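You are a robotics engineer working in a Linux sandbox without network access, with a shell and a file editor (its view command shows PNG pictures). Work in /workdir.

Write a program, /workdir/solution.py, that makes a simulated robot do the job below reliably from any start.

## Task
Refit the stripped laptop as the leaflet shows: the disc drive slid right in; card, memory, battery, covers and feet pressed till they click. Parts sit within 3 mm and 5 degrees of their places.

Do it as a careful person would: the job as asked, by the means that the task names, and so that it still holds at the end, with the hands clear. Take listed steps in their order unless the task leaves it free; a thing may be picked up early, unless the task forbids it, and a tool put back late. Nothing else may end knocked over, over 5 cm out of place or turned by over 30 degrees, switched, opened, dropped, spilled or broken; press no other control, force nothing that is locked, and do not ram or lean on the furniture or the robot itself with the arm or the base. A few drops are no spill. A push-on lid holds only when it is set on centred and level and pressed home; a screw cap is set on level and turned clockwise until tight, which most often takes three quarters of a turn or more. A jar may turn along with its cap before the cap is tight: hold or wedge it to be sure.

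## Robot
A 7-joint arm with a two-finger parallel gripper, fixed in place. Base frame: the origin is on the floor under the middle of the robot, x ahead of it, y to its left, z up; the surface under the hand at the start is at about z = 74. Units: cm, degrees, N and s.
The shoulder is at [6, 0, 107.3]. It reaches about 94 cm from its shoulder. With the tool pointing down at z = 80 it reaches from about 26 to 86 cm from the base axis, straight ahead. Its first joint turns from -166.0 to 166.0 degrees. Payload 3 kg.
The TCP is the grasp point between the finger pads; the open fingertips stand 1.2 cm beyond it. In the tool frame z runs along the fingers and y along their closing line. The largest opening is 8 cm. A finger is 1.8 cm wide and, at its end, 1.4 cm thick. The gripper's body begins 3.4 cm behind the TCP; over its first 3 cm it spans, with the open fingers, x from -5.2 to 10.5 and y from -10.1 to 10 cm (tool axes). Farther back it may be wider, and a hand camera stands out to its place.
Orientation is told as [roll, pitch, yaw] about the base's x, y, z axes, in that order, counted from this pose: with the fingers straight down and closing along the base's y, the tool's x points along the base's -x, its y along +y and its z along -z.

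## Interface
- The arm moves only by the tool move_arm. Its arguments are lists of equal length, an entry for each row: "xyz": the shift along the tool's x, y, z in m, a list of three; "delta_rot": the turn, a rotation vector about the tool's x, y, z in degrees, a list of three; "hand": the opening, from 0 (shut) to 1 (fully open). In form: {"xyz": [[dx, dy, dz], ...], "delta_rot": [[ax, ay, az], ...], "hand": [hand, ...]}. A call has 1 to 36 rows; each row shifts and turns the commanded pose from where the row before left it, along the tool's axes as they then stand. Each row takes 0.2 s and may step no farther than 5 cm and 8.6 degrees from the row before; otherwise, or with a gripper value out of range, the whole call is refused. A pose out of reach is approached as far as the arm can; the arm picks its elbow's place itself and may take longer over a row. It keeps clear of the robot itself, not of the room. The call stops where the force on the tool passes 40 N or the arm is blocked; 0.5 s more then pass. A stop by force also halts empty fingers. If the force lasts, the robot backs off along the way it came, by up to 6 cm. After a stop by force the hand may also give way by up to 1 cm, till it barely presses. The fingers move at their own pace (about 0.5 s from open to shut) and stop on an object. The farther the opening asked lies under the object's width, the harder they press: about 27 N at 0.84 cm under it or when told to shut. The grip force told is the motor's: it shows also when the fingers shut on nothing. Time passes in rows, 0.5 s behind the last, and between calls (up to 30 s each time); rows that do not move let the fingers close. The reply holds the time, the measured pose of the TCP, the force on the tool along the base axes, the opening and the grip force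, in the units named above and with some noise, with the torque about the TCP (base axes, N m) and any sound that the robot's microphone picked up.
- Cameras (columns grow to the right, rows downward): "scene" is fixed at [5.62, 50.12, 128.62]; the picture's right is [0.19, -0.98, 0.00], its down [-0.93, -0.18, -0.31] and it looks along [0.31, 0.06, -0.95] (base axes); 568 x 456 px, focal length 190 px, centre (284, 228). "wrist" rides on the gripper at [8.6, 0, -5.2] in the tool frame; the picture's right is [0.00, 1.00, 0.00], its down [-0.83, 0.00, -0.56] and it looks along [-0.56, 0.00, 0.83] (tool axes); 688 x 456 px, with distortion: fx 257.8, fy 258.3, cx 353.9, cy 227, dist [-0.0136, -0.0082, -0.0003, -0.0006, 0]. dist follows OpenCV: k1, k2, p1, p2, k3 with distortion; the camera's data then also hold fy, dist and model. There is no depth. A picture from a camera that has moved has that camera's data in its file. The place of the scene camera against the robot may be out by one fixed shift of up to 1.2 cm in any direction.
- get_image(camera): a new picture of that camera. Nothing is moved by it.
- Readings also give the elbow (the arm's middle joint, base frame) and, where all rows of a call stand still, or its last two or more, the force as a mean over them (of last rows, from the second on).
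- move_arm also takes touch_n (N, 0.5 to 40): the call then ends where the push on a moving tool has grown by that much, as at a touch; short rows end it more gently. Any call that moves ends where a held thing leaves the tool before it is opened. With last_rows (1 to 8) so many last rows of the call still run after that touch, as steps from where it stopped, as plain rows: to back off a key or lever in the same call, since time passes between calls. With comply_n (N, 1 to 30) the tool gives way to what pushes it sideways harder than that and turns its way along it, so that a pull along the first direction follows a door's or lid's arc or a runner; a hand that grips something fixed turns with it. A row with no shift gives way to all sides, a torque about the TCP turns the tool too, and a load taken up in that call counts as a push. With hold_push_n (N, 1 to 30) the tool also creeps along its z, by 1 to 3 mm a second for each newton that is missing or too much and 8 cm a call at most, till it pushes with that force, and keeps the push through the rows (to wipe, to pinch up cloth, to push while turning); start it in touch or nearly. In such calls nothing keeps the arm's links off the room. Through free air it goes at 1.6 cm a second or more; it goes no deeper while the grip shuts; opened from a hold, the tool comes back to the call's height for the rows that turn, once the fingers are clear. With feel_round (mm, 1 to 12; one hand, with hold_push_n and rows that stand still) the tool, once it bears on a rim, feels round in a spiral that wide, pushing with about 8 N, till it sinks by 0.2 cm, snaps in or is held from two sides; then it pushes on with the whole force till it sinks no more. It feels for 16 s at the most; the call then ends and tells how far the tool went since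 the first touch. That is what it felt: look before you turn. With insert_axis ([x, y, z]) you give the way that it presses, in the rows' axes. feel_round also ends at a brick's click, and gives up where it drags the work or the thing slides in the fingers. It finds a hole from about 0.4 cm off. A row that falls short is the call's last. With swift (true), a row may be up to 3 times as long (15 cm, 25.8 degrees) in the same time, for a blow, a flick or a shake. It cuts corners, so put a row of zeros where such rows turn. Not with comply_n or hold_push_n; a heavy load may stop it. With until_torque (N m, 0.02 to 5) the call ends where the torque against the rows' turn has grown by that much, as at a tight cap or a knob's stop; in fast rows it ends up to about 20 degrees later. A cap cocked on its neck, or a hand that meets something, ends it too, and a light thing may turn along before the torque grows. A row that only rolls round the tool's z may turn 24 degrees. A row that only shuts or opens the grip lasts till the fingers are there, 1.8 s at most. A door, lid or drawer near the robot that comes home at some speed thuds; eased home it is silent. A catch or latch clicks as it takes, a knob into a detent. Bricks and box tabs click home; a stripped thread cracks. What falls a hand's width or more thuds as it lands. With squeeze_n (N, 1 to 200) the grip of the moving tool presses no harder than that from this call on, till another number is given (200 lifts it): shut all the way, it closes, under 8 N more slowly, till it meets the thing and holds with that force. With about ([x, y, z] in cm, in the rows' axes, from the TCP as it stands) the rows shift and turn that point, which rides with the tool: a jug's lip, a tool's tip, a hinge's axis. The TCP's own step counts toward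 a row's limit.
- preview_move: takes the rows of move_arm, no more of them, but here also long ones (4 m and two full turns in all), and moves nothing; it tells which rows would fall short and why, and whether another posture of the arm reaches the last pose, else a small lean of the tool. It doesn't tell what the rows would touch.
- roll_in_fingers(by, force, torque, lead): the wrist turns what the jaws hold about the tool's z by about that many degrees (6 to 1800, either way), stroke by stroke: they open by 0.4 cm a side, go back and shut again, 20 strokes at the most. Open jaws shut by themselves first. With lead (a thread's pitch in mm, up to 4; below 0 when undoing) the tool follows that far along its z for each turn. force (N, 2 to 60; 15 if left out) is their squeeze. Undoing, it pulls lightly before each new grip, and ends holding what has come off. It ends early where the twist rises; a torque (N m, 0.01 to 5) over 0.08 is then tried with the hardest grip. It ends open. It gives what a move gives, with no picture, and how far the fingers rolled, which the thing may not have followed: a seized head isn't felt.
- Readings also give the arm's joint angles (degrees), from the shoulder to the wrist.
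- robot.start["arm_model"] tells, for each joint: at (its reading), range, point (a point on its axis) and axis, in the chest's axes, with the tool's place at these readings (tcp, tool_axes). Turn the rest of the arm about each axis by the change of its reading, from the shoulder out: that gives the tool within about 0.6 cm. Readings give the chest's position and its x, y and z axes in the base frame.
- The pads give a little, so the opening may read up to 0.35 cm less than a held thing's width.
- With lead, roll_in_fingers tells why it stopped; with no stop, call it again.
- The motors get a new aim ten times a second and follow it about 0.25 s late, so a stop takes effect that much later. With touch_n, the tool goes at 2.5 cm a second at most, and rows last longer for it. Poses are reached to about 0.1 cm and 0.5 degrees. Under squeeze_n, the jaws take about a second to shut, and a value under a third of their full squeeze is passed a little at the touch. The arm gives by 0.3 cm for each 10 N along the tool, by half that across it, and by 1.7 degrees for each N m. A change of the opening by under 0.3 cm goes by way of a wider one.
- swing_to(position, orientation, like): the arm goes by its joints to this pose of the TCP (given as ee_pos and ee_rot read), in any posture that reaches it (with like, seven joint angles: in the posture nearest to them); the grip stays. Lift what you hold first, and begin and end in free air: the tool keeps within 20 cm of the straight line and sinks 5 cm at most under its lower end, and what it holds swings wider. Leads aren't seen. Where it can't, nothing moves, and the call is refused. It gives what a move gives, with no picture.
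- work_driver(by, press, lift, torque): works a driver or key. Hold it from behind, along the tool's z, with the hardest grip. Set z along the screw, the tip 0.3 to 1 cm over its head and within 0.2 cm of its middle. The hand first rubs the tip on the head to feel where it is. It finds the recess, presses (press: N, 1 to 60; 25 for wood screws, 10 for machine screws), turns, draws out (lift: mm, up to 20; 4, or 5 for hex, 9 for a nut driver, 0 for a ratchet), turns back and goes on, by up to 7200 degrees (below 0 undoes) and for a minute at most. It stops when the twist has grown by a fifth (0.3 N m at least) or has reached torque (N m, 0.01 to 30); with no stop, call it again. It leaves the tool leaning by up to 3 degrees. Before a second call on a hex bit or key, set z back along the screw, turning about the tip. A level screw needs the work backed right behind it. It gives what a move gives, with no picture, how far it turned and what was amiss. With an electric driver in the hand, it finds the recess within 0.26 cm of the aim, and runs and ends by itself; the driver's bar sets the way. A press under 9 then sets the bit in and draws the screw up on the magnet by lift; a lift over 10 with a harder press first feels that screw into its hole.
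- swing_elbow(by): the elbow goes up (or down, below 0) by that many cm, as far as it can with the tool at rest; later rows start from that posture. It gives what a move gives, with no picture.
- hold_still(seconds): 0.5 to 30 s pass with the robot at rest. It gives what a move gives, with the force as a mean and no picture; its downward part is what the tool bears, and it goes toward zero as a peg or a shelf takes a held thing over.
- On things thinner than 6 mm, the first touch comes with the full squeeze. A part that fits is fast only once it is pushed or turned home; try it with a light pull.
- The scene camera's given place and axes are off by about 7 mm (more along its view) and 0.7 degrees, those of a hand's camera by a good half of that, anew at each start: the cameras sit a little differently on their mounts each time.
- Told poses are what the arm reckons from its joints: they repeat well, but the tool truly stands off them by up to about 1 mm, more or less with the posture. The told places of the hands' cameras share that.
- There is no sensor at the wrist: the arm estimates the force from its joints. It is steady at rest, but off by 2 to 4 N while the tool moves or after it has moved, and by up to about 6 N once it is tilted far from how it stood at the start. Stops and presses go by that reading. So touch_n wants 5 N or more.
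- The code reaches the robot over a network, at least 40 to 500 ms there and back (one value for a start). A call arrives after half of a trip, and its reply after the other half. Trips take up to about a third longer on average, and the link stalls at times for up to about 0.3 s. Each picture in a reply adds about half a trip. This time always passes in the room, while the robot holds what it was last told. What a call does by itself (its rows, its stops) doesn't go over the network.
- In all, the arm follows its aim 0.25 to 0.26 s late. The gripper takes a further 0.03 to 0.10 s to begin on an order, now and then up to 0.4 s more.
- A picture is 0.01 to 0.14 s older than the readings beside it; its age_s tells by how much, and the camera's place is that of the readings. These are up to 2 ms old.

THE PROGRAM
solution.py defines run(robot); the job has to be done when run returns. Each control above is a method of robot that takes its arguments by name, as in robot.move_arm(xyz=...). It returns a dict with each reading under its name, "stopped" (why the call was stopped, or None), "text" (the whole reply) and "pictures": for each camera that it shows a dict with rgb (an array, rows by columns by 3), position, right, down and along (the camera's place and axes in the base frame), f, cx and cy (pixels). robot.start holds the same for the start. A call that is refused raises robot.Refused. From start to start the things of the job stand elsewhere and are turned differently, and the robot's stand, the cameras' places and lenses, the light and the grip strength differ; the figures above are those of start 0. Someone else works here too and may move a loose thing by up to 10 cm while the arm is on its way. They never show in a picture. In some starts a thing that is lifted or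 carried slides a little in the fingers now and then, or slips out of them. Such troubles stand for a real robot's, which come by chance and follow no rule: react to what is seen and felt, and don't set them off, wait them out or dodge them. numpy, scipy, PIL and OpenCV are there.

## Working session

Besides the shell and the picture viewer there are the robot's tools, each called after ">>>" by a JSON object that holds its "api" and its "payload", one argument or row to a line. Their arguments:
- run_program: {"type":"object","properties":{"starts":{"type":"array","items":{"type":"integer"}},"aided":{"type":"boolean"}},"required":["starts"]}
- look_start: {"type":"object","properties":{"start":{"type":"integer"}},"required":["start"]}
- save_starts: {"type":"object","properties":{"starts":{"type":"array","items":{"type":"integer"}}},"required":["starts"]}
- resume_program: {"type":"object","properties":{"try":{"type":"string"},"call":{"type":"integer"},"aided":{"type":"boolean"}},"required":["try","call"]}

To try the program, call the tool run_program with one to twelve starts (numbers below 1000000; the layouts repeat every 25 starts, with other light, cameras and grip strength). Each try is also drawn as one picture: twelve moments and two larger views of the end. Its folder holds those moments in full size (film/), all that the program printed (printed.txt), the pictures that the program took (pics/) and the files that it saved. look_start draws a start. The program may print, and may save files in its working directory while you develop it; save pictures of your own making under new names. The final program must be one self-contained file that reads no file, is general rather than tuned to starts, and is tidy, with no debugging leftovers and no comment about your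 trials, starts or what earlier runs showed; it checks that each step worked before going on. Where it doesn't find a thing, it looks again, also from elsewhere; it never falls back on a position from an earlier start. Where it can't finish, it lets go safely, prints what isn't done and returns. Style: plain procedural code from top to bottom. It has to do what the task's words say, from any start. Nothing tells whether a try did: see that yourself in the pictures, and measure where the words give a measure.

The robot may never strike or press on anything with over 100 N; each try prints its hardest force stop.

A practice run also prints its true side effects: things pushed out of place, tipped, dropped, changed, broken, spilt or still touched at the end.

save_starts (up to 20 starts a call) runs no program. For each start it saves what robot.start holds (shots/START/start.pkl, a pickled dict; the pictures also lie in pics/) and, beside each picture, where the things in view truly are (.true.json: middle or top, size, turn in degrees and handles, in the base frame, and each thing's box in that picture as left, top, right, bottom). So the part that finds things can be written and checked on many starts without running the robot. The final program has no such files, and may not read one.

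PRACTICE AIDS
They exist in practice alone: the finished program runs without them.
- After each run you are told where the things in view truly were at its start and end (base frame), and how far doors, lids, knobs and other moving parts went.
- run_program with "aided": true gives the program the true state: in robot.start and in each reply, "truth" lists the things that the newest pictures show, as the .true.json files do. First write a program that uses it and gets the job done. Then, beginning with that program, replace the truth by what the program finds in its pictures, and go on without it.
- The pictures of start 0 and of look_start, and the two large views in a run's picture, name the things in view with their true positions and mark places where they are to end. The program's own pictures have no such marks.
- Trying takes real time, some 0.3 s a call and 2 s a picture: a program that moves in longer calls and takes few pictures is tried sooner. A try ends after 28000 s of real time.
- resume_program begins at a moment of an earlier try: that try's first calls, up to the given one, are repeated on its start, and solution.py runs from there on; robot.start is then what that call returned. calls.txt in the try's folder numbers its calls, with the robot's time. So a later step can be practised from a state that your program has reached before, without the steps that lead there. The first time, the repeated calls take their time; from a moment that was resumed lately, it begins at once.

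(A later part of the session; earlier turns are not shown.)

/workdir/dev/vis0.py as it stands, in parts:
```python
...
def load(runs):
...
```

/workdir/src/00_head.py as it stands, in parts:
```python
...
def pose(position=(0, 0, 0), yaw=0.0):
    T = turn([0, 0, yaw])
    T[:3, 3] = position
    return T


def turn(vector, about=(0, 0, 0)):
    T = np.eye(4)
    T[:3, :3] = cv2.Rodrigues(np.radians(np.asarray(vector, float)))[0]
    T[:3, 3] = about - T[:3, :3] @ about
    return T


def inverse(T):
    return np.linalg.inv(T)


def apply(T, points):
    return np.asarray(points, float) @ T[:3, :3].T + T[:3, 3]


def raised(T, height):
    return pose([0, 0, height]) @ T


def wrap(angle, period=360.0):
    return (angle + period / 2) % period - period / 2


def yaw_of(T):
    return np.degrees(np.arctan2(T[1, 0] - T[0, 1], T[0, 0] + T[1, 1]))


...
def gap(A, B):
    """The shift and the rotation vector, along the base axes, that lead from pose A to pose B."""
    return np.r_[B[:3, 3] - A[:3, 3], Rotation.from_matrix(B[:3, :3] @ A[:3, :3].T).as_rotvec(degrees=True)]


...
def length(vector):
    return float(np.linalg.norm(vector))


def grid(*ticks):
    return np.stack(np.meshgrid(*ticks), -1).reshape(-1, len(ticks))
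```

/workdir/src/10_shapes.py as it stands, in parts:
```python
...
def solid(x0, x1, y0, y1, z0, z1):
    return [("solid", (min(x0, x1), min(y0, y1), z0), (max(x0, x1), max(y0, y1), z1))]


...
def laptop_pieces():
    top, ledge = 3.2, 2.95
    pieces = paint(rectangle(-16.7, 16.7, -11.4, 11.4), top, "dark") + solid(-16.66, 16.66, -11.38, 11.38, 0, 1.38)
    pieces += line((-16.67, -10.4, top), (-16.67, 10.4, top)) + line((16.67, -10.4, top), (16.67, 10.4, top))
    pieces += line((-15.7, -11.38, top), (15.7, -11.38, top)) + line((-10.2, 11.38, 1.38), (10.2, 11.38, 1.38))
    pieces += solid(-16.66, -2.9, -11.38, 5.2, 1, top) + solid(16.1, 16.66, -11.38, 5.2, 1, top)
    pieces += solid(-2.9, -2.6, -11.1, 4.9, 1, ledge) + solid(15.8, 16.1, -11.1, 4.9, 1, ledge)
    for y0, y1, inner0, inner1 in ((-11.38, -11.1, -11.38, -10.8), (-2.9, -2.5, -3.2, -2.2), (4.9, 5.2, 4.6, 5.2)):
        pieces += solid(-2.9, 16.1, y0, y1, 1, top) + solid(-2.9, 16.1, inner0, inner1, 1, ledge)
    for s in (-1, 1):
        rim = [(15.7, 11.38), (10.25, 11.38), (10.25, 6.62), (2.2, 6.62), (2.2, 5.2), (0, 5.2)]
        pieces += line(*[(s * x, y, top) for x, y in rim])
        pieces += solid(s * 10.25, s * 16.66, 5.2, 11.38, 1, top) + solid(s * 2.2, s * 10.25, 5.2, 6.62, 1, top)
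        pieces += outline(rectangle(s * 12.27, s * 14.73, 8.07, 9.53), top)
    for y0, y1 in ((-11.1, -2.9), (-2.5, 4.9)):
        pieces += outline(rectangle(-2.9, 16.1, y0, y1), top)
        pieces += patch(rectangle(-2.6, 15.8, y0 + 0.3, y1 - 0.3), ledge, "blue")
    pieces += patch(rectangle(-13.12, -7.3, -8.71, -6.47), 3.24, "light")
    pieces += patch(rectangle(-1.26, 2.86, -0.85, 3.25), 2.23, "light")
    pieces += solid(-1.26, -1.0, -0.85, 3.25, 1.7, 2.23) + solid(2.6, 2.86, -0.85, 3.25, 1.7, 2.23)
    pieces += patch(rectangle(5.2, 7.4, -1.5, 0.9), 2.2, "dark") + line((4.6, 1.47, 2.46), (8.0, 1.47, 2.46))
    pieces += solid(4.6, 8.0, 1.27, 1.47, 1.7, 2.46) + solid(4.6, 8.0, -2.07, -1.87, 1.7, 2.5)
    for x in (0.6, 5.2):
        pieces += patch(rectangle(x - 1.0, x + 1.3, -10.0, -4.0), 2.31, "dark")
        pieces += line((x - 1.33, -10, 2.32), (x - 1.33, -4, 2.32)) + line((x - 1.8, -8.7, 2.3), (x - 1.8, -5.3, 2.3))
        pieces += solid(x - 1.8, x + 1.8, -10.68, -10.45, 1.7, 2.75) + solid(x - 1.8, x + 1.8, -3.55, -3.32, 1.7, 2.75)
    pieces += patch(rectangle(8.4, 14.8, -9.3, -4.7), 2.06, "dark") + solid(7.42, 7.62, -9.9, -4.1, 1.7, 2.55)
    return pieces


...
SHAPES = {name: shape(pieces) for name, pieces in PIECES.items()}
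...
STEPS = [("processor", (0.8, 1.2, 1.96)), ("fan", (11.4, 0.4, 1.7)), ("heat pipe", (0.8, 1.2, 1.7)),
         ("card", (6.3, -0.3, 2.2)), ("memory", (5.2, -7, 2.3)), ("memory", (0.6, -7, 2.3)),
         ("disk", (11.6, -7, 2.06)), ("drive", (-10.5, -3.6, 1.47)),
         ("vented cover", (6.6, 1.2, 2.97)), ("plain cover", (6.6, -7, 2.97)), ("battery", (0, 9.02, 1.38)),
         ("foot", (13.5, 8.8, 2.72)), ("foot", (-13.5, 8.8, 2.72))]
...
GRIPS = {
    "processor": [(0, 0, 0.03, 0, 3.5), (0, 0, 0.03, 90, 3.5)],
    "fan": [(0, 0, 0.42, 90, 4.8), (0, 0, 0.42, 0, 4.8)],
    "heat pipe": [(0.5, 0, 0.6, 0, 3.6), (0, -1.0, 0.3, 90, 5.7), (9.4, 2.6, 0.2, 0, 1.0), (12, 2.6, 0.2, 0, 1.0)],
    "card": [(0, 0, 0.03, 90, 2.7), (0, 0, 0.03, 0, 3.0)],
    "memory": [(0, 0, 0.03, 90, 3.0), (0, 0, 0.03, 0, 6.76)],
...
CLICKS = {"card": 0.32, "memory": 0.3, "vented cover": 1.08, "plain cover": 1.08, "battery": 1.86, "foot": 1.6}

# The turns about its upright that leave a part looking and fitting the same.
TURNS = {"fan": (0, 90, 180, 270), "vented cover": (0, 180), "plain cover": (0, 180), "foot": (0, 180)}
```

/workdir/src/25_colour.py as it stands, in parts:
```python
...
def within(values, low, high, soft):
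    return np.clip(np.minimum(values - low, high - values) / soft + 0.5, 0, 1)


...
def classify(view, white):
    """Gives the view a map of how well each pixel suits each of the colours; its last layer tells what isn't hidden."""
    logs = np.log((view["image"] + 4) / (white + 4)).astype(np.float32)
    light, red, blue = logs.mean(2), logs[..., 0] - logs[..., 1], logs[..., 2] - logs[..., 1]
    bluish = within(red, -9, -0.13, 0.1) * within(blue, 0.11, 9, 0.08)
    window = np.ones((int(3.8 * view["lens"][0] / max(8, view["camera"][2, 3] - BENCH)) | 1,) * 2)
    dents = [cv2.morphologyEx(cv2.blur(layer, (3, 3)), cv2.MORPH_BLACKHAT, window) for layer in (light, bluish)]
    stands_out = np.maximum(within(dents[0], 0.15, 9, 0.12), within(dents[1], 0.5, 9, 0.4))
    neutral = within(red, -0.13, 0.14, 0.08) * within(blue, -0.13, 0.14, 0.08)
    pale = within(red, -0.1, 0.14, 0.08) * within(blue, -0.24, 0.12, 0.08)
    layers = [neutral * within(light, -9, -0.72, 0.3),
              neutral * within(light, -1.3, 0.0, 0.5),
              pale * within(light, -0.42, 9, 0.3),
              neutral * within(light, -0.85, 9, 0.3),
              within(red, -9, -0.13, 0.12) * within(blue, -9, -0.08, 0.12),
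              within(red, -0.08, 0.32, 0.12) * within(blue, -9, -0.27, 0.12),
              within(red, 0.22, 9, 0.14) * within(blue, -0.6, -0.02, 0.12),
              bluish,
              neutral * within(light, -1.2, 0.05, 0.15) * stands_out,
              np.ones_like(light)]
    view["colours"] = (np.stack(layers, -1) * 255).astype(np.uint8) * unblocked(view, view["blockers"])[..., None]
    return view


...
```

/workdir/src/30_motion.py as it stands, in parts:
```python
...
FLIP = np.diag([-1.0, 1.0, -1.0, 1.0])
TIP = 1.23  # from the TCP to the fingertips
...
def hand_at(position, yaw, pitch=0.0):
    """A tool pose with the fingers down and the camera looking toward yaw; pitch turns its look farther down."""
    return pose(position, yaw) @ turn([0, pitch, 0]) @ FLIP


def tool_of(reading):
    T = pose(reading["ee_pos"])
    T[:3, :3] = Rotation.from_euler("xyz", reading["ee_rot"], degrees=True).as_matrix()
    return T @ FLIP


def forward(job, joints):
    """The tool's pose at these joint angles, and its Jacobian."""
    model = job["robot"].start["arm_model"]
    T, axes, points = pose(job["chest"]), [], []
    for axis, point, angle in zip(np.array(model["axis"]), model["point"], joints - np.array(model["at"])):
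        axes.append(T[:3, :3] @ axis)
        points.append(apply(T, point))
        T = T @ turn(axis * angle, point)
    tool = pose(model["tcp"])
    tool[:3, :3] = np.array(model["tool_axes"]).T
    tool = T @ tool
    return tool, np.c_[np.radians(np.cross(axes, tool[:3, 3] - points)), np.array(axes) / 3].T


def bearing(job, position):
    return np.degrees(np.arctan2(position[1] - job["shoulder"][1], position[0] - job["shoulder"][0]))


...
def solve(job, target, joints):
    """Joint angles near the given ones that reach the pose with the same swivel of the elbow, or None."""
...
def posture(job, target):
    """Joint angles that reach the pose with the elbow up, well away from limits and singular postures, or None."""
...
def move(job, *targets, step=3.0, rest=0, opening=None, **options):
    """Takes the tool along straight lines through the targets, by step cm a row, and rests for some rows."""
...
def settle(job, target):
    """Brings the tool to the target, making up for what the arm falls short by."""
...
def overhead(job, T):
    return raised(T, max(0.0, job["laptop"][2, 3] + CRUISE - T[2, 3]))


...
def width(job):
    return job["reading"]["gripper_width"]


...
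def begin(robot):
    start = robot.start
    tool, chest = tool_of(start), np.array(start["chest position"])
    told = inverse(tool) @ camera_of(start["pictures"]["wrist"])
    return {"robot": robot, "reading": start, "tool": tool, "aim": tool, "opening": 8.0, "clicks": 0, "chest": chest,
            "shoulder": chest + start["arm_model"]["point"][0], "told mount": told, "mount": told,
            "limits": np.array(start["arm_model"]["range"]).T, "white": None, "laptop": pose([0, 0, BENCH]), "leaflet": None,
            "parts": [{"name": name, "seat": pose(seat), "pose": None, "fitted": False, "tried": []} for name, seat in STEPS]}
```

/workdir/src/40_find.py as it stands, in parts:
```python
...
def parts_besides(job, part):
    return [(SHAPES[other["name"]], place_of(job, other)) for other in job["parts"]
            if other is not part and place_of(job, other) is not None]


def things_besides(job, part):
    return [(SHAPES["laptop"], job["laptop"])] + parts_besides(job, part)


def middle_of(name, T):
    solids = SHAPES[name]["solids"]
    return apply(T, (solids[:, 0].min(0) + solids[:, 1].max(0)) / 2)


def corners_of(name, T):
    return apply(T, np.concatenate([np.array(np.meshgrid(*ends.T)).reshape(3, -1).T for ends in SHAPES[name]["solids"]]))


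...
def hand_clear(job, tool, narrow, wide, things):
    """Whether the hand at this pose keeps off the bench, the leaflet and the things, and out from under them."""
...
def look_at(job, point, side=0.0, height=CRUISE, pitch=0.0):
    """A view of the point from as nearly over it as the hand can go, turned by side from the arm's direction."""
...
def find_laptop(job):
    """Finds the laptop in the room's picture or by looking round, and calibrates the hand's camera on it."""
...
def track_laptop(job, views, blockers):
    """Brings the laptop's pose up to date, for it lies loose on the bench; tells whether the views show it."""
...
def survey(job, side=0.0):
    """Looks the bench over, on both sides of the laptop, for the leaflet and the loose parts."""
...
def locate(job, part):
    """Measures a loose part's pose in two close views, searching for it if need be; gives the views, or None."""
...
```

View /workdir/dev/a.png

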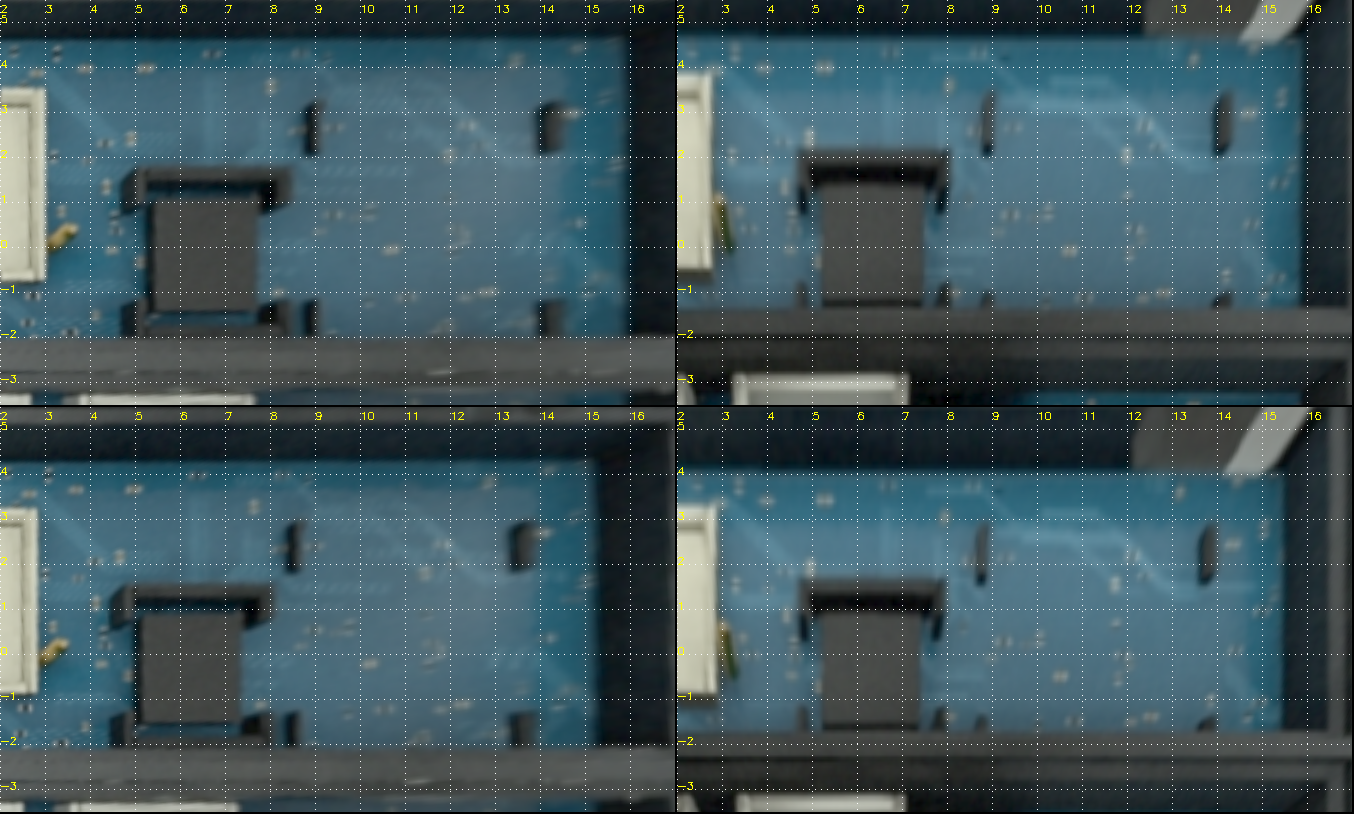

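```bash
cd /workdir && python3 - <<'EOF'
s=open('src/10_shapes.py').read()
s=s.replace("""    pieces += solid(-1.26, -1.0, -0.85, 3.25, 1.7, 2.23) + solid(2.6, 2.86, -0.85, 3.25, 1.7, 2.23)
""","")
s=s.replace("""    pieces += solid(4.6, 8.0, 1.27, 1.47, 1.7, 2.46) + solid(4.6, 8.0, -2.07, -1.87, 1.7, 2.5)
""","""    for s in (-1, 1):
        pieces += solid(0.8 + s * 1.8, 0.8 + s * 2.06, -0.85, 3.25, 1.7, 2.23)
        pieces += solid(4.6, 8.0, s * 1.57 - 0.3, s * 1.77 - 0.3, 1.7, 2.46)
        for t in (-1, 1):
            pieces += solid(0.8 + s * 1.1, 0.8 + s * 2.06, 1.2 + t * 1.8, 1.2 + t * 2.05, 1.7, 2.23)
            pieces += solid(6.3 + s * 1.42, 6.3 + s * 1.65, t * 1.05 - 0.3, t * 1.57 - 0.3, 1.7, 2.55)
""")
s=s.replace('"fan": [(0, 0, 0.42, 90, 4.8), (0, 0, 0.42, 0, 4.8)]','"fan": [(0, 0, 0.6, 90, 4.8), (0, 0, 0.6, 0, 4.8)]')
s=s.replace('''# The turns about its upright that leave a part looking and fitting the same.
TURNS = {"fan": (0, 90, 180, 270), "vented cover": (0, 180), "plain cover": (0, 180), "foot": (0, 180)}''','''# The turn about its upright that leaves a part looking and fitting the same.
TURNS = {"fan": 90, "vented cover": 180, "plain cover": 180, "foot": 180}''')
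open('src/10_shapes.py','w').write(s)

s=open('src/25_colour.py').read()
s=s.replace("""    stands_out = np.maximum(within(dents[0], 0.15, 9, 0.12), within(dents[1], 0.5, 9, 0.4))
""","""    ground = cv2.morphologyEx(cv2.blur(light, (3, 3)), cv2.MORPH_OPEN, window)
    stands_out = np.max([within(dents[0], 0.13, 9, 0.12), within(dents[1], 0.5, 9, 0.4),
                         within(light - ground, 0.25, 9, 0.15) * within(ground, -9, -0.8, 0.2)], axis=0)
""")
open('src/25_colour.py','w').write(s)

s=open('src/30_motion.py').read()
s=s.replace('''model = job["robot"].start["arm_model"]''','''model = job["arm"]''')
s=s.replace('''    return {"robot": robot, "reading": start, "tool": tool, "aim": tool, "opening": 8.0, "clicks": 0, "chest": chest,
''','''    return {"robot": robot, "reading": start, "tool": tool, "aim": tool, "opening": 8.0, "clicks": 0, "chest": chest,
            "arm": start["arm_model"], "hold": None,
''')
open('src/30_motion.py','w').write(s)
EOF
cat > src/50_pick.py <<'EOF'
# ---------------------------------------------------------------- picking up

def backed(tool, distance):
    return tool @ pose([0, 0, -distance])


def reachable(job, tool):
    return all(posture(job, T) is not None for T in (tool, overhead(job, backed(tool, 2))))


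def seat_of(job, part):
    return job["laptop"] @ part["seat"]


def squared(job, part, T):
    """Of the poses in which the part looks as it does at T, the one turned least from its seat."""
    off = wrap(yaw_of(T) - yaw_of(job["laptop"]))
    return T @ pose(yaw=wrap(off, TURNS.get(part["name"], 360)) - off)


def release_height(job, part, grasp, breadth):
    """How far over its seat the fingers have to let go of the part; None if they can't bring it near enough."""
    tool, things = seat_of(job, part) @ grasp, things_besides(job, part)
    for lift in np.arange(0, 0.8 if part["name"] == "disk" else 0.4, 0.04):
        if hand_clear(job, raised(tool, lift), breadth - 0.1, breadth - 0.1, things):
            return lift if reachable(job, tool) else None
    return None


def grasps(part):
    """Ways to grip the part, plainest first: a cost, a label, the tool's pose in the part's frame, and the width."""
    ways = []
    for rank, (x, y, tip, yaw, breadth) in enumerate(GRIPS[part["name"]]):
        for flip in (0, 180):
            slope = np.degrees(np.arcsin((part["pose"] @ pose(yaw=yaw + flip))[2, 1]))
            for roll in {0.0, -slope / 2, -slope} if 3 < abs(slope) < 42 else {0.0}:
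                for pitch in (0, 10, -10, 20, -20, 30, -30, 47, -47):
                    height = tip + 0.9 * abs(np.sin(np.radians(pitch))) - breadth / 2 * abs(np.sin(np.radians(roll)))
                    grasp = pose([x, y, 0], yaw + flip) @ turn([roll, 0, 0]) @ backed(hand_at([0, 0, height], 0, pitch), TIP)
                    cost = rank + abs(pitch) / 12 + abs(roll) / 5 + 3 * part["tried"].count(rank)
                    ways.append((cost, rank, grasp, breadth))
    return sorted(ways, key=lambda way: way[0])


def choose_grasp(job, part):
    """The best grip that is in reach and clear of other things, if possible one that also serves at the seat."""
    things, floor = things_besides(job, part), corners_of(part["name"], part["pose"])[:, 2].min()
    best, best_cost = None, np.inf
    for cost, label, grasp, breadth in grasps(part):
        tool = part["pose"] @ grasp
        for margin in (1.8, 1.0, 0.5):
            opening = min(8, breadth + margin)
            lowest = apply(tool, grid((-0.9, 0.9), (-opening / 2 - 1.35, opening / 2 + 1.35), TIP))[:, 2].min()
            if cost < best_cost and lowest > floor - 0.06 and hand_clear(job, tool, breadth, opening + 0.2, things):
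                lift = release_height(job, part, grasp, breadth)
                twist = max(abs(wrap(yaw_of(T @ FLIP) - bearing(job, T[:3, 3]))) for T in (tool, seat_of(job, part) @ grasp))
                total = cost + (12 if lift is None else 8 * lift) + 0.5 / margin + twist / 400
                if total < best_cost and reachable(job, tool):
                    best, best_cost = (label, grasp, breadth, opening), total
                break
    return best


def refit(job, part, T, views, slack):
    return fit(SHAPES[part["name"]], T, views, slack, things_besides(job, part))


def grip(job, part, grasp, breadth, opening):
    """Goes down to the part, checking that it is still there, and shuts the fingers; tells whether they hold it."""
    hover = backed(part["pose"] @ grasp, 2.2)
    if not travel(job, hover) or not move(job, hover, step=1.0, opening=opening, rest=1):
        return False
    found, support = refit(job, part, part["pose"], [look(job)], [0.1, 0.1, 0.01, 0.1, 0.1, 0.7])
    if support < 0.3:
        return False
    part["pose"] = found
    target = found @ grasp
    settle(job, backed(target, 1.6))
    move(job, backed(job["aim"], -1.6), step=0.25, touch_n=6)
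    if length(gap(job["tool"], target)[:3]) < 0.15:
        settle(job, target)
        job["hold"] = inverse(job["tool"]) @ found
        job["hold"][1, 3] = inverse(grasp)[1, 3]
        move(job, rest=3, opening=0)
        if max(0.15, 0.75 * breadth - 0.2) < width(job) < breadth + 0.15:
            job["held width"] = width(job)
            return True
        move(job, rest=2, opening=opening)
    move(job, backed(job["tool"], 2.5), step=0.6)
    return False


def holding(job):
    return abs(width(job) - job["held width"]) < min(0.6, job["held width"] / 2)


def track_held(job, part, view):
    """Brings the part's pose in the hand up to date, for it may slide there; tells whether it is still held."""
    thing, axes = SHAPES[part["name"]], view["tool"][:3, :3]
    slack = [0.15, 0.08, 0.04, 1, 2, 1]
    found, support = fit(thing, view["tool"] @ job["hold"], [view], slack, axes=axes)
    if holding(job) and support < 0.8 * job.get("held support", 0.6):
        guesses = [view["tool"] @ pose([x, 0, z]) @ turn([0, pitch, 0], [0, 0, 1]) @ job["hold"]
                   for x, z, pitch in grid(np.arange(-1.2, 1.3, 0.3), (-0.5, -0.25, 0, 0.25), (-24, -16, -8, 0, 8, 16, 24))]
        other, better = max((fit(thing, T, [view], [0.3, 0.1, 0.2, 3, 6, 2], axes=axes) for T in guesses), key=lambda f: f[1])
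        if better > support + 0.08:
            found, support = other, better
    job["hold"], job["held support"] = inverse(view["tool"]) @ found, support
    part["pose"] = found
    return holding(job)


def let_go(job, margin=0.4):
    """Opens the fingers a little and draws them off."""
    if job["aim"][2, 3] < job["tool"][2, 3] - 0.08:
        move(job, raised(job["aim"], job["tool"][2, 3] - job["aim"][2, 3] - 0.02), step=0.3)
    move(job, rest=3, opening=width(job) + margin)
    move(job, backed(job["aim"], 2.2), step=0.5)
    job["hold"] = None


def pick_up(job, part):
    if locate(job, part) is None:
        return False
    part["pose"] = squared(job, part, part["pose"])
    choice = choose_grasp(job, part)
    if choice is None:
        return False
    if not grip(job, part, *choice[1:]):
        part["tried"].append(choice[0])
        return False
    job["held support"] = 0.5
    move(job, raised(job["aim"], 2.5), step=0.6)
    return track_held(job, part, look(job))


def set_aside(job, part):
    """Sets the held part down on the laptop's flat left half, as upright as the hand allows, to take a better grip."""
    things = things_besides(job, part)
    spots = ((-9.7, -0.5), (-9.7, -7), (-9.7, 3.5))
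    for lean, yaw, spot in sorted(grid((0, 8, -8, 16, -16, 24, -24), np.arange(-180, 180, 30), range(3)),
                                  key=lambda way: abs(way[0]) + abs(way[1]) / 100 + way[2]):
        T = job["laptop"] @ pose(yaw=yaw) @ turn(inverse(job["hold"])[:3, 1] * lean)
        T[:3, 3] += apply(job["laptop"], [*spots[int(spot)], 0]) - middle_of(part["name"], T)
        corners = apply(inverse(job["laptop"]), corners_of(part["name"], T))
        tool = T @ inverse(job["hold"])
        tips = apply(inverse(job["laptop"]) @ tool, grid((-0.9, 0.9), (-width(job) / 2 - 1.8, width(job) / 2 + 1.8), TIP))
        tool = raised(tool, 3.23 - min(corners[:, 2].min(), tips[:, 2].min()))
        if np.ptp(corners[:, 0]) < 11 and hand_clear(job, tool, width(job), width(job) + 0.8, things) and travel(job, tool):
            move(job, raised(tool, 1.0), step=0.8)
            move(job, tool, step=0.15, touch_n=6)
            part["pose"], part["tried"] = job["tool"] @ job["hold"], []
            let_go(job, 0.8)
            return True
    return False


EOF
cat > src/60_place.py <<'EOF'
# ---------------------------------------------------------------- fitting

def line_up(job, part, height, offset=(0, 0)):
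    """Looks at the held part and the laptop, and brings the part over its seat; gives the tool's pose for the seat."""
    view = look(job)
    if not track_held(job, part, view) or not track_laptop(job, [view], parts_besides(job, None)):
        return None
    goal = seat_of(job, part) @ pose([*offset, 0]) @ inverse(job["hold"])
    return goal if settle(job, raised(goal, height)) else None


def put_in(job, part):
    """Lowers the held part into its seat, feeling round if it catches, and lets go; tells whether it got that far."""
    above = 3.45 - part["seat"][2, 3]
    goal = seat_of(job, part) @ inverse(job["hold"])
    if release_height(job, part, inverse(job["hold"]), width(job)) is None or not travel(job, goal):
        return False
    if line_up(job, part, above) is None:
        return False
    for offset in ((0, 0), (0, 0.08), (0, -0.08), (0.08, 0), (-0.08, 0), (0, 0)):
        goal = line_up(job, part, above, offset)
        lift = release_height(job, part, inverse(job["hold"]), width(job))
        if goal is None or lift is None:
            return False
        move(job, raised(job["aim"], lift - above - 0.05), step=0.15, rest=1, touch_n=6)
        if job["tool"][2, 3] - goal[2, 3] < lift + 0.13 or not holding(job):
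            break
        move(job, raised(goal, above), step=0.5)
    else:
        move(job, raised(goal, lift), step=0.15, touch_n=6)
    part["pose"] = seat_of(job, part)
    let_go(job)
    return True


def inspect(job, part):
    """How far the part is off its seat, in two close views: three shifts and three turns, or None if it isn't there."""
    seat = seat_of(job, part)
    views = [look_at(job, middle_of(part["name"], seat), side) for side in (-50, 50)]
    part["pose"] = seat
    track_laptop(job, views, parts_besides(job, None))
    seat = seat_of(job, part)
    size = np.ptp(SHAPES[part["name"]]["points"], axis=0)
    guesses = [seat @ pose([0, 0, z]) @ turn(np.degrees([x / size[1], y / size[0], 0]))
               for z, x, y in ((0, 0, 0), (0.35, 0, 0), (0.2, 0.4, 0), (0.2, -0.4, 0), (0.2, 0, 0.4), (0.2, 0, -0.4))]
    found, support = max((refit(job, part, T, views, [0.2, 0.2, 0.2, 4, 4, 3]) for T in guesses), key=lambda f: f[1])
    if support < 0.3:
        return None
    part["pose"] = found
    return gap(np.eye(4), inverse(seat) @ found)


def press(job, part):
    """Presses on the part with the shut fingers, harder and harder; tells whether it clicked."""
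    for yaw in sorted((90, -90, 0, 180), key=lambda yaw: yaw % 180 == 0):
        tool = seat_of(job, part) @ hand_at([0, 0, CLICKS[part["name"]] + TIP], yaw)
        if reachable(job, tool) and travel(job, tool):
            break
    else:
        return False
    clicks = job["clicks"]
    move(job, rest=2, opening=0)
    settle(job, raised(tool, 0.8))
    for depth in (0.2, 0.45, 0.7, 0.95, 1.2):
        if not move(job, raised(tool, -depth), step=0.2, rest=2) or job["clicks"] > clicks:
            break
    move(job, raised(tool, 2), step=0.6)
    return job["clicks"] > clicks


def fit_part(job, part):
    """Fetches the part, sets it into its seat, presses it if it is to click, and checks it; tries again if need be."""
    for _ in range(6):
        clicks = job["clicks"]
        if not pick_up(job, part):
            continue
        if not put_in(job, part):
            if holding(job) and not set_aside(job, part):
                return False
            continue
        off = inspect(job, part)
        if off is None or length(off[:2]) > 0.25:
            continue
        if part["name"] in CLICKS:
            if job["clicks"] > clicks or press(job, part):
                return True
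        elif off[2] < 0.12 and length(off[3:]) < 3:
            return True
    return False


EOF
cat > src/70_drive.py <<'EOF'
# ---------------------------------------------------------------- the disc drive

def drive_path(job, start, swung):
    """Poses that lift the drive, turn it by so much and bring it before its bay."""
    mouth = job["laptop"] @ pose([-25.5, -3.6, 2.7], yaw_of(start) + swung - yaw_of(job["laptop"]))
    lifted = pose([*start[:2, 3], mouth[2, 3]], yaw_of(start))
    clear = pose(apply(job["laptop"], [-28, -6, 2.7]), yaw_of(start))
    return [raised(start, 0.8), lifted, clear] + [clear @ pose(yaw=a) for a in np.linspace(0, swung, 12)[1:]] + [mouth]


def plan_drive(job, part):
    """A grip on a tip of the drive's front plate, and the path along which the arm can turn the drive farthest."""
    needed, things = wrap(yaw_of(job["laptop"]) - yaw_of(part["pose"])), things_besides(job, part)
    ways = [way for way in grasps(part) if abs(way[2][2, 2]) > 0.9999]
    for swung in (needed, needed - 360 * np.sign(needed), needed / 2):
        path = drive_path(job, part["pose"], swung)
        for _, label, grasp, breadth in ways:
            tool = part["pose"] @ grasp
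            joints = posture(job, overhead(job, backed(tool, 2.2))) if hand_clear(job, tool, breadth, 2.0, things) else None
            for T in [part["pose"]] + path + [path[-1] @ pose([6, 0, -1])]:
                joints = None if joints is None else solve(job, T @ grasp, joints)
            if joints is not None:
                return label, grasp, breadth, path, swung != needed / 2
    return None


def start_drive(job, part):
    """Takes the drive by its front plate, turns it, and puts its far end into the bay."""
    plan = plan_drive(job, part)
    if plan is None:
        return
    label, grasp, breadth, path, whole = plan
    if not grip(job, part, grasp, breadth, 2.0):
        part["tried"].append(label)
        return
    job["held support"] = 0.5
    if not whole:
        path[-1] = raised(path[-2], -0.9)
    if move(job, *[T @ inverse(job["hold"]) for T in path], step=0.5):
        for x in (-24.2, -23.9, -20.5) if whole else ():
            if not track_held(job, part, look(job)):
                break
            target = job["laptop"] @ pose([x, -3.6, 1.55]) @ inverse(job["hold"])
            move(job, target, step=0.25, touch_n=6)
    part["pose"] = job["tool"] @ job["hold"]
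    let_go(job, 1.5)


def push_drive(job, part):
    """Pushes on the drive's front plate with the sides of the fingers until it is home."""
    front = apply(inverse(job["laptop"]) @ part["pose"], [-6.67, 0, 0])[0]
    for yaw in (0, 180):
        first, last = (job["laptop"] @ hand_at([x, -3.6, 1.8 + TIP], yaw) for x in (front - 1.6, -17.95))
        if reachable(job, first) and reachable(job, last) and travel(job, first):
            move(job, raised(first, 1.8), step=1.0, opening=1.2)
            if move(job, first, step=0.3, touch_n=6):
                near = pose(-0.6 * job["laptop"][:3, 0]) @ last
                if move(job, near, step=0.4, touch_n=7):
                    move(job, last, step=0.1, rest=2)
                move(job, pose(-0.7 * job["laptop"][:3, 0]) @ job["tool"], step=0.4)
            return


def fit_drive(job, part):
    for _ in range(7):
        views = [look_at(job, apply(job["laptop"], [-15, -3.6, 2]), side, 10) for side in (-75, 0)]
        track_laptop(job, views, parts_besides(job, None))
        if locate(job, part) is None:
            return False
        off = gap(np.eye(4), inverse(seat_of(job, part)) @ part["pose"])
        if off[0] > -12.5 and abs(off[1]) < 0.5 and abs(off[2]) < 0.4 and length(off[3:]) < 5:
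            push_drive(job, part)
            views = [look_at(job, apply(job["laptop"], [-19, -3.6, 2]), side, 8) for side in (-100, -50)]
            track_laptop(job, views, parts_besides(job, part))
            return True
        start_drive(job, part)
    return False


EOF
cat > src/90_run.py <<'EOF'
# ---------------------------------------------------------------- the job

def run(robot):
    job = begin(robot)
    if not find_laptop(job):
        print("Not done: the laptop wasn't found.")
        return
    survey(job)
    for part in job["parts"]:
        part["fitted"] = fit_drive(job, part) if part["name"] == "drive" else fit_part(job, part)
        if not part["fitted"]:
            break
    look_at(job, job["laptop"][:3, 3], 0, 18, 20)
    missing = [part["name"] for part in job["parts"] if not part["fitted"]]
    print("Not fitted: " + ", ".join(missing) + "." if missing else "All parts are fitted.")
EOF
cat > dev/dbg.py <<'EOF'


# ======== debug layer
import pickle,time,os,sys,traceback
np.set_printoptions(suppress=True,linewidth=220,precision=2)
_BASE=['stopped','text','time','ee_pos','ee_rot','contact_force','torque','gripper_width','gripper_force','joint angles','elbow',"joints allow a turn about the tool's z of",'chest position','chest axes','truth','pictures','mean force','stops so far','arm_model']
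_D=dict(n=0,depth=0,log=None,job=None,sum=[])
def _log(*a): print('  '*_D['depth']+' '.join(str(x) for x in a),file=_D['log'],flush=True)
def _rel(T):
    R=inverse(_D['job']['laptop'])@T;return np.r_[R[:3,3],gap(np.eye(4),pose(yaw=-yaw_of(R))@R)[3:5],yaw_of(R)]
def _fmt(x):
    if isinstance(x,np.ndarray) and x.shape==(4,4): return str(_rel(x if x[2,2]>-.3 else x@FLIP))
    if isinstance(x,dict): return x.get('name','v%s'%x.get('id','') if 'image' in x else '')
    if isinstance(x,(list,tuple)): return '('+','.join(_fmt(i) for i in x[:5])+')'
    if isinstance(x,(float,np.floating)): return '%.2f'%x
    return str(x)
class _R:
    def __init__(s,r): s.r=r;s.start=r.start;s.Refused=r.Refused
    def __getattr__(s,n):
        def f(**k):
            try: r=getattr(s.r,n)(**k)
            except s.r.Refused as e: _log('REFUSED',n,str(e)[:200]);raise
            _D['n']+=1;_D['last']=r
            ex=[(a[:40],str(v)[:110]) for a,v in r.items() if a not in _BASE]
            if n!='get_image' and(n=='move_arm' or ex):
                L=_D['job']['laptop'];_log('#%d'%_D['n'],n[:2],'t%.0f'%r['time'],_rel(tool_of(r)@FLIP),'F',(np.array(r.get('mean force',r['contact_force']))@L[:3,:3]).round(1),'w',r['gripper_width'],*ex)
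            return r
        return f
def _wrap(name,args=True):
    g=globals()[name]
    def f(*a,**k):
        if args:_log(name,*[_fmt(x) for x in a[1:]]);_D['depth']+=1
        try: r=g(*a,**k)
        finally: _D['depth']-=args
        job=_D['job']
        if name=='track_held': _log('held',gap(np.eye(4),FLIP@job['hold']@pose(yaw=-yaw_of(FLIP@job['hold']))),'yaw %.1f'%yaw_of(FLIP@job['hold']),'s %.2f'%job['held support'],'at',_fmt(a[1]['pose']),_fmt(a[2]),r)
        elif name=='track_laptop': _log('laptop',job['laptop'][:3,3],'%.2f'%yaw_of(job['laptop']),'s %.2f'%_D['sup'],_fmt(a[1]),r)
        elif name=='choose_grasp': _log('grasp',None if r is None else (r[0],_fmt(a[1]['pose']@r[1]),r[3],'lift',release_height(job,a[1],r[1],r[2])))
        elif name=='pin_down': _log('pin',a[1]['name'],_fmt(r),_fmt(a[3]) if len(a[3])<4 else '')
        else: _log('->',name,_fmt(r))
        if name in('grip','put_in','press','set_aside','search','inspect','start_drive','push_drive'): _D['sum'].append(name[:4]+('' if r is True or r is np.True_ else ':'+_fmt(r)))
        return r
    globals()[name]=f
for _n in('find_laptop','survey','search','locate','grip','set_aside','put_in','inspect','press','start_drive','push_drive'):_wrap(_n)
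for _n in('track_held','track_laptop','choose_grasp','pin_down','find_leaflet','refit'):_wrap(_n,False)
_fit=fit
def fit(*a,**k):
    r=_fit(*a,**k);_D['sup']=r[1];return r
_travel=travel
def travel(job,T):
    r=_travel(job,T)
    if not r:_log('no travel',_fmt(T))
    return r
_look=look
def look(job):
    v=_look(job);v['id']=_D['n']
    pickle.dump(dict(view={k:x for k,x in v.items() if k not in('image','colours','blockers')},rgb=cv2.imencode('.png',np.asarray(_D['last']['pictures']['wrist']['rgb'],np.uint8))[1],width=width(job),truth=_D['last'].get('truth'),job={k:x for k,x in job.items() if k not in('robot','views','reading')}),open('v%d.pkl'%_D['n'],'wb'))
    return v
def run(robot):
    _D['log']=open('log.txt','w');robot=_R(robot);t0=time.time()
    if RESUME:
        job=pickle.load(open(RESUME,'rb'));_D['n']=job.pop('n');job['robot']=robot;_D['job']=job
        for p,(n,s) in zip(job['parts'],STEPS): p['seat']=pose(s)
    else:
        job=_D['job']=begin(robot)
        if not find_laptop(job): print('NO LAPTOP');return
        survey(job);_log('parts',*['\n   %s %s'%(p['name'],_fmt(p['pose'])) for p in job['parts']])
    for i,part in enumerate(job['parts']):
        if part['fitted'] or part.get('skipped') or (ONLY and i not in ONLY): continue
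        job['reading']={k:v for k,v in job['reading'].items() if k!='pictures'}
        pickle.dump(dict({k:x for k,x in job.items() if k!='robot'},n=_D['n']),open('job%d_%d.pkl'%(i,_D['n']),'wb'))
        _log('=====',i,part['name'],'call',_D['n']);_D['sum']=[];n0=_D['n']
        part['fitted']=fit_drive(job,part) if part['name']=='drive' else fit_part(job,part)
        part['skipped']=not part['fitted']
        if VERBOSE or not part['fitted'] or len(_D['sum'])>4: print(i,part['name'],n0,'OK' if part['fitted'] else 'FAILED',*_D['sum'][:14])
        if not part['fitted'] and not GO_ON: break
    look_at(job,job['laptop'][:3,3],0,18,20)
    print('fitted',sum(bool(p['fitted']) for p in job['parts']),'clicks',job['clicks'],'calls',_D['n'],'t',job['reading']['time'],'real %.0f'%(time.time()-t0),'L',job['laptop'][:3,3],'%.2f'%yaw_of(job['laptop']))
RESUME=None;ONLY=None;GO_ON=True;VERBOSE=True
EOF
cat > dev/mkd.sh <<'EOF'
#!/bin/bash
cd /workdir; cat src/*.py dev/dbg.py > solution.py; echo "$1" >> solution.py; python3 -m py_compile solution.py; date
EOF
chmod +x dev/mkd.sh; sed -i 's/for _ in range(6):\n        clicks/XX/' src/60_place.py; sed -i 's/    for _ in range(6):/    for _ in range(TRIES):/' src/60_place.py; sed -i 's/for _ in range(7):/for _ in range(TRIES + 1):/' src/70_drive.py; sed -i 's/^BENCH = 74.0.*/&\nTRIES = 7  # for each part/' src/00_head.py; dev/mkd.sh "TRIES=2"
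```

```text
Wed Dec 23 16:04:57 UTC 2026
```

>>> {"api": "run_program", "payload": {
  "starts": [21],
  "aided": true
}}

```text
start 21: the program ran to its end; ended at 2090 s after 554 calls; force stops 8, the hardest at 61 N; side effects: none; picture: runs/013_start21/film.png
truly, at the start (base frame, cm): laptop processor middle [31.2, -14.4, 75.5], turned -89.0 degrees; heat pipe middle [58.7, 40.3, 75.9], turned -90.0 degrees; laptop fan middle [31.3, -22.5, 75.8], turned -90.0 degrees; small solid-state disk middle [40.7, -29.2, 75.7], turned 0.0 degrees; slim disc drive middle [36.5, 37.1, 76.2], turned -90.0 degrees; wireless card middle [31.3, -30.0, 75.5], turned -90.0 degrees; laptop memory stick middle [40.1, -14.6, 75.4], turned -84.0 degrees; laptop memory stick middle [40.6, -21.9, 75.4], turned -99.0 degrees; long battery pack middle [36.1, 58.1, 75.1], turned -157.0 degrees; vented bay cover middle [49.7, 37.2, 75.8], turned -90.0 degrees; plain bay cover middle [56.6, -21.5, 75.8], turned -92.0 degrees; push-in foot middle [33.0, -36.9, 74.8], turned -137.0 degrees; push-in foot middle [47.8, -18.9, 75.1], turned 180.0 degrees; stripped laptop middle [43.5, 9.0, 75.6], turned -90.0 degrees
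truly, at the end (base frame, cm): laptop processor middle [31.2, -14.4, 75.5], turned -89.0 degrees; heat pipe middle [58.7, 40.3, 75.9], turned -90.0 degrees; laptop fan middle [31.3, -22.5, 75.8], turned -90.0 degrees; slim disc drive middle [36.5, 37.1, 76.2], turned -90.0 degrees; laptop memory stick middle [40.1, -14.6, 75.4], turned -84.0 degrees; long battery pack middle [36.1, 58.1, 75.1], turned -157.0 degrees; vented bay cover middle [49.7, 37.2, 75.8], turned -90.0 degrees; plain bay cover middle [56.6, -21.5, 75.8], turned -92.0 degrees; push-in foot middle [47.8, -18.9, 75.1], turned 180.0 degrees; stripped laptop middle [43.5, 9.0, 75.6], turned -90.0 degrees; leaflet middle [79.9, 13.6, 87.3], turned -90.0 degrees
0 processor 56 FAILED sear:False sear:False
1 fan 132 FAILED sear sear grip:False
2 heat pipe 156 FAILED grip:False grip:False
3 card 164 FAILED sear:False sear:False
4 memory 240 FAILED sear:False sear:False
5 memory 316 FAILED sear:False sear:False
6 disk 392 FAILED sear:False sear:False
7 drive 464 FAILED grip:False star:None grip:False star:None grip:False star:None
8 vented cover 488 FAILED grip:False grip:False
9 plain cover 496 FAILED grip:False grip:False
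10 battery 504 FAILED grip:False
11 foot 512 FAILED sear grip:False grip:False
12 foot 528 FAILED sear sear
fitted 0 clicks 0 calls 554 t 2089.6 real 2513 L [43.46  8.87 73.99] -90.24
```

```bash
cd /workdir; head -150 runs/013_start21/log.txt | cut -c1-250
```

```text
find_laptop
  #6 mo t10 [ 6.98 -3.    8.99 -0.   -0.2  13.33] F [-1.7 -1.1 -1. ] w 7.99
  #9 mo t14 [ 4.98 -2.01  8.95  0.1   0.2  96.53] F [ 0.3 -0.4 -0.6] w 7.99
  #12 mo t18 [   1.02   -3.      8.97    0.     -0.1  -176.87] F [0.3 1.4 0.4] w 7.99
  #16 mo t24 [ -0.02  -0.04  14.97  -0.38  19.77 103.29] F [-0.5  1.5 -0.7] w 7.99
-> find_laptop True
survey
  #19 mo t27 [ -0.02   5.96  14.03  -0.09   0.07 101.92] F [ 0.8 -0.9 -1. ] w 7.99
  -> find_leaflet True
  no travel [-28.     5.99  14.01  -0.01   9.97 130.55]
  #23 mo t33 [ -0.37   1.29   7.46   0.51   0.07 101.92] F [-1.4  0.4 -1.3] w 7.99
  no travel [-25.72   7.94  14.01  -0.01   9.97 130.55]
  #25 mo t36 [ -1.38  -0.08   7.42   2.91  -0.13 101.82] F [-1.2 -0.7 -1.2] w 7.99
  no travel [-26.05   3.71  14.01  -0.01   9.97 130.55]
  #28 mo t40 [ -1.34  -1.8    7.36   2.11  -0.63 101.43] F [-0.1 -0.5 -1.1] w 7.99
  no travel [-29.95   8.27  14.01  -0.01   9.97 130.55]
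  #31 mo t46 [ -1.39  -3.26   7.43   0.01  -1.33 100.12] F [-0.6 -0.2 -0.6] w 7.99
  no travel [-30.28   4.04  14.01  -0.01   9.97 130.55]
  #33 mo t48 [ -1.32  -4.89   7.53  -0.39  -0.93 100.11] F [ 0.7 -0.2 -0.3] w 7.99
  no travel [-23.77   5.66  14.01  -0.01   9.97 130.55]
  #35 mo t51 [ -1.41  -6.31   7.49  -0.39  -0.93 100.11] F [-1.   0.5 -0.8] w 7.99
  no travel [-27.67  10.22  14.01  -0.01   9.97 130.55]
  #37 mo t54 [ -1.43  -7.75   7.46  -0.39  -0.93 100.11] F [-0.6 -1.1 -0.4] w 7.99
  no travel [-28.33   1.76  14.01  -0.01   9.97 130.55]
  #46 mo t70 [ -1.87  -9.22   7.46   0.51  -0.13 101.02] F [ 1.1 -1.2 -1.2] w 7.99
  no travel [-32.23   6.32  14.01  -0.01   9.97 130.55]
  no travel [-23.44   9.89  14.01  -0.01   9.97 130.55]
  no travel [-24.1    1.43  14.01  -0.01   9.97 130.55]
  no travel [-28.     5.99  14.01   0.01   9.97 100.55]
  no travel [-28.     5.99  14.01  -0.02   9.98 160.55]
  no travel [-31.9   10.55  14.01  -0.01   9.97 130.55]
  no travel [-32.56   2.09  14.01  -0.01   9.97 130.55]
  no travel [-21.49   7.61  14.01  -0.01   9.97 130.55]
  no travel [-25.39  12.17  14.01  -0.01   9.97 130.55]
  no travel [-21.82   3.38  14.01  -0.01   9.97 130.55]
  no travel [-25.72   7.94  14.01   0.01   9.97 100.55]
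  no travel [-25.72   7.94  14.01  -0.02   9.98 160.55]
  no travel [-29.62  12.5   14.01  -0.01   9.97 130.55]
  no travel [-26.05   3.71  14.01   0.01   9.97 100.55]
  no travel [-26.05   3.71  14.01  -0.02   9.98 160.55]
  no travel [-29.95   8.27  14.01   0.01   9.97 100.55]
  no travel [-29.95   8.27  14.01  -0.02   9.98 160.55]
  no travel [-26.38  -0.52  14.01  -0.01   9.97 130.55]
  no travel [-30.28   4.04  14.01   0.01   9.97 100.55]
  no travel [-30.28   4.04  14.01  -0.02   9.98 160.55]
  no travel [-34.18   8.6   14.01  -0.01   9.97 130.55]
  no travel [-30.61  -0.19  14.01  -0.01   9.97 130.55]
  no travel [-34.51   4.37  14.01  -0.01   9.97 130.55]
  no travel [-23.77   5.66  14.01   0.01   9.97 100.55]
  no travel [-23.77   5.66  14.01  -0.02   9.98 160.55]
  no travel [-27.67  10.22  14.01   0.01   9.97 100.55]
  no travel [-27.67  10.22  14.01  -0.02   9.98 160.55]
  no travel [-28.33   1.76  14.01   0.01   9.97 100.55]
  no travel [-28.33   1.76  14.01  -0.02   9.98 160.55]
  no travel [-32.23   6.32  14.01   0.01   9.97 100.55]
  no travel [-32.23   6.32  14.01  -0.02   9.98 160.55]
  no travel [-19.54   5.33  14.01  -0.01   9.97 130.55]
  no travel [-23.44   9.89  14.01   0.01   9.97 100.55]
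  no travel [-23.44   9.89  14.01  -0.02   9.98 160.55]
  no travel [-27.34  14.45  14.01  -0.01   9.97 130.55]
  no travel [-24.1    1.43  14.01   0.01   9.97 100.55]
  no travel [-24.1    1.43  14.01  -0.02   9.98 160.55]
  no travel [-31.9   10.55  14.01   0.01   9.97 100.55]
  no travel [-31.9   10.55  14.01  -0.02   9.98 160.55]
  no travel [-28.66  -2.47  14.    -0.01   9.97 130.55]
  no travel [-32.56   2.09  14.01   0.01   9.97 100.55]
  no travel [-32.56   2.09  14.01  -0.02   9.98 160.55]
  no travel [-36.46   6.65  14.01  -0.01   9.97 130.55]
  no travel [-21.16  11.84  14.01  -0.01   9.97 130.55]
  no travel [-21.49   7.61  14.01   0.01   9.97 100.55]
  no travel [-21.49   7.61  14.01  -0.02   9.98 160.55]
  no travel [-25.39  12.17  14.01   0.01   9.97 100.55]
  no travel [-25.39  12.17  14.01  -0.02   9.98 160.55]
  no travel [-21.82   3.38  14.01   0.01   9.97 100.55]
  no travel [-21.82   3.38  14.01  -0.02   9.98 160.55]
  no travel [-29.62  12.5   14.01   0.01   9.97 100.55]
  no travel [-29.62  12.5   14.01  -0.02   9.98 160.55]
  no travel [-22.15  -0.85  14.    -0.01   9.97 130.55]
  no travel [-33.85  12.83  14.01  -0.01   9.97 130.55]
  no travel [-26.38  -0.52  14.01   0.01   9.97 100.55]
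  no travel [-26.38  -0.52  14.01  -0.02   9.98 160.55]
  no travel [-34.18   8.6   14.01   0.01   9.97 100.55]
  no travel [-34.18   8.6   14.01  -0.02   9.98 160.55]
  no travel [-30.61  -0.19  14.01   0.01   9.97 100.55]
  no travel [-30.61  -0.19  14.01  -0.02   9.98 160.55]
  no travel [-34.51   4.37  14.01   0.01   9.97 100.55]
  no travel [-34.51   4.37  14.01  -0.02   9.98 160.55]
  no travel [-34.84   0.14  14.01  -0.01   9.97 130.55]
  no travel [-19.21   9.56  14.01  -0.01   9.97 130.55]
  no travel [-23.11  14.12  14.01  -0.01   9.97 130.55]
  no travel [-19.87   1.1   14.    -0.01   9.97 130.55]
  no travel [-31.57  14.78  14.01  -0.01   9.97 130.55]
  no travel [-24.43  -2.8   14.    -0.01   9.97 130.55]
  no travel [-36.13  10.88  14.01  -0.01   9.97 130.55]
  no travel [-32.89  -2.14  14.01  -0.01   9.97 130.55]
  no travel [-36.79   2.42  14.01  -0.01   9.97 130.55]
  no travel [-19.54   5.33  14.01   0.01   9.97 100.55]
  no travel [-19.54   5.33  14.01  -0.02   9.98 160.55]
  no travel [-27.34  14.45  14.01   0.01   9.97 100.55]
  no travel [-27.34  14.45  14.01  -0.02   9.98 160.55]
  no travel [-28.66  -2.47  14.     0.01   9.97 100.55]
  no travel [-28.66  -2.47  14.    -0.02   9.98 160.55]
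  no travel [-36.46   6.65  14.01   0.01   9.97 100.55]
  no travel [-36.46   6.65  14.01  -0.02   9.98 160.55]
  no travel [-17.26   7.28  14.01  -0.01   9.97 130.55]
  no travel [-21.16  11.84  14.01   0.01   9.97 100.55]
  no travel [-21.16  11.84  14.01  -0.02   9.98 160.55]
  no travel [-25.06  16.4   14.01  -0.01   9.97 130.55]
  no travel [-17.59   3.05  14.01  -0.01   9.97 130.55]
  no travel [-29.29  16.73  14.01  -0.01   9.97 130.55]
  no travel [-22.15  -0.85  14.     0.01   9.97 100.55]
  no travel [-22.15  -0.85  14.    -0.02   9.98 160.55]
  no travel [-33.85  12.83  14.01   0.01   9.97 100.55]
  no travel [-33.85  12.83  14.01  -0.02   9.98 160.55]
  no travel [-26.71  -4.75  14.    -0.01   9.97 130.55]
  no travel [-38.41   8.93  14.01  -0.01   9.97 130.55]
  no travel [-30.93  -4.42  14.    -0.01   9.97 130.55]
  no travel [-34.84   0.14  14.01   0.01   9.97 100.55]
  no travel [-34.84   0.14  14.01  -0.02   9.98 160.55]
  no travel [-38.74   4.7   14.01  -0.01   9.97 130.55]
  no travel [-19.21   9.56  14.01   0.01   9.97 100.55]
  no travel [-19.21   9.56  14.01  -0.02   9.98 160.55]
  no travel [-23.11  14.12  14.01   0.01   9.97 100.55]
  no travel [-23.11  14.12  14.01  -0.02   9.98 160.55]
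  no travel [-19.87   1.1   14.     0.01   9.97 100.55]
  no travel [-19.87   1.1   14.    -0.02   9.98 160.55]
  no travel [-31.57  14.78  14.01   0.01   9.97 100.55]
  no travel [-31.57  14.78  14.01  -0.02   9.98 160.55]
  no travel [-24.43  -2.8   14.     0.01   9.97 100.55]
  no travel [-24.43  -2.8   14.    -0.02   9.98 160.55]
  no travel [-36.13  10.88  14.01   0.01   9.97 100.55]
  no travel [-36.13  10.88  14.01  -0.02   9.98 160.55]
  no travel [-32.89  -2.14  14.01   0.01   9.97 100.55]
  no travel [-32.89  -2.14  14.01  -0.02   9.98 160.55]
  no travel [-36.79   2.42  14.01   0.01   9.97 100.55]
  no travel [-36.79   2.42  14.01  -0.02   9.98 160.55]
  no travel [-20.2   -3.13  14.    -0.01   9.97 130.55]
  no travel [-17.26   7.28  14.01   0.01   9.97 100.55]
  no travel [-17.26   7.28  14.01  -0.02   9.98 160.55]
  no travel [-25.06  16.4   14.01  -0.02   9.98 160.55]
  no travel [-17.59   3.05  14.01   0.01   9.97 100.55]
  no travel [-17.59   3.05  14.01  -0.02   9.98 160.55]
  no travel [-29.29  16.73  14.01  -0.02   9.98 160.55]
  no travel [-17.92  -1.18  14.    -0.01   9.97 130.55]
  no travel [-22.48  -5.08  14.    -0.01   9.97 130.55]
  no travel [-26.71  -4.75  14.     0.01   9.97 100.55]
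  no travel [-26.71  -4.75  14.    -0.02   9.98 160.55]
  no travel [-38.41   8.93  14.01   0.01   9.97 100.55]
  no travel [-30.93  -4.42  14.     0.01   9.97 100.55]
  no travel [-30.93  -4.42  14.    -0.02   9.98 160.55]
```

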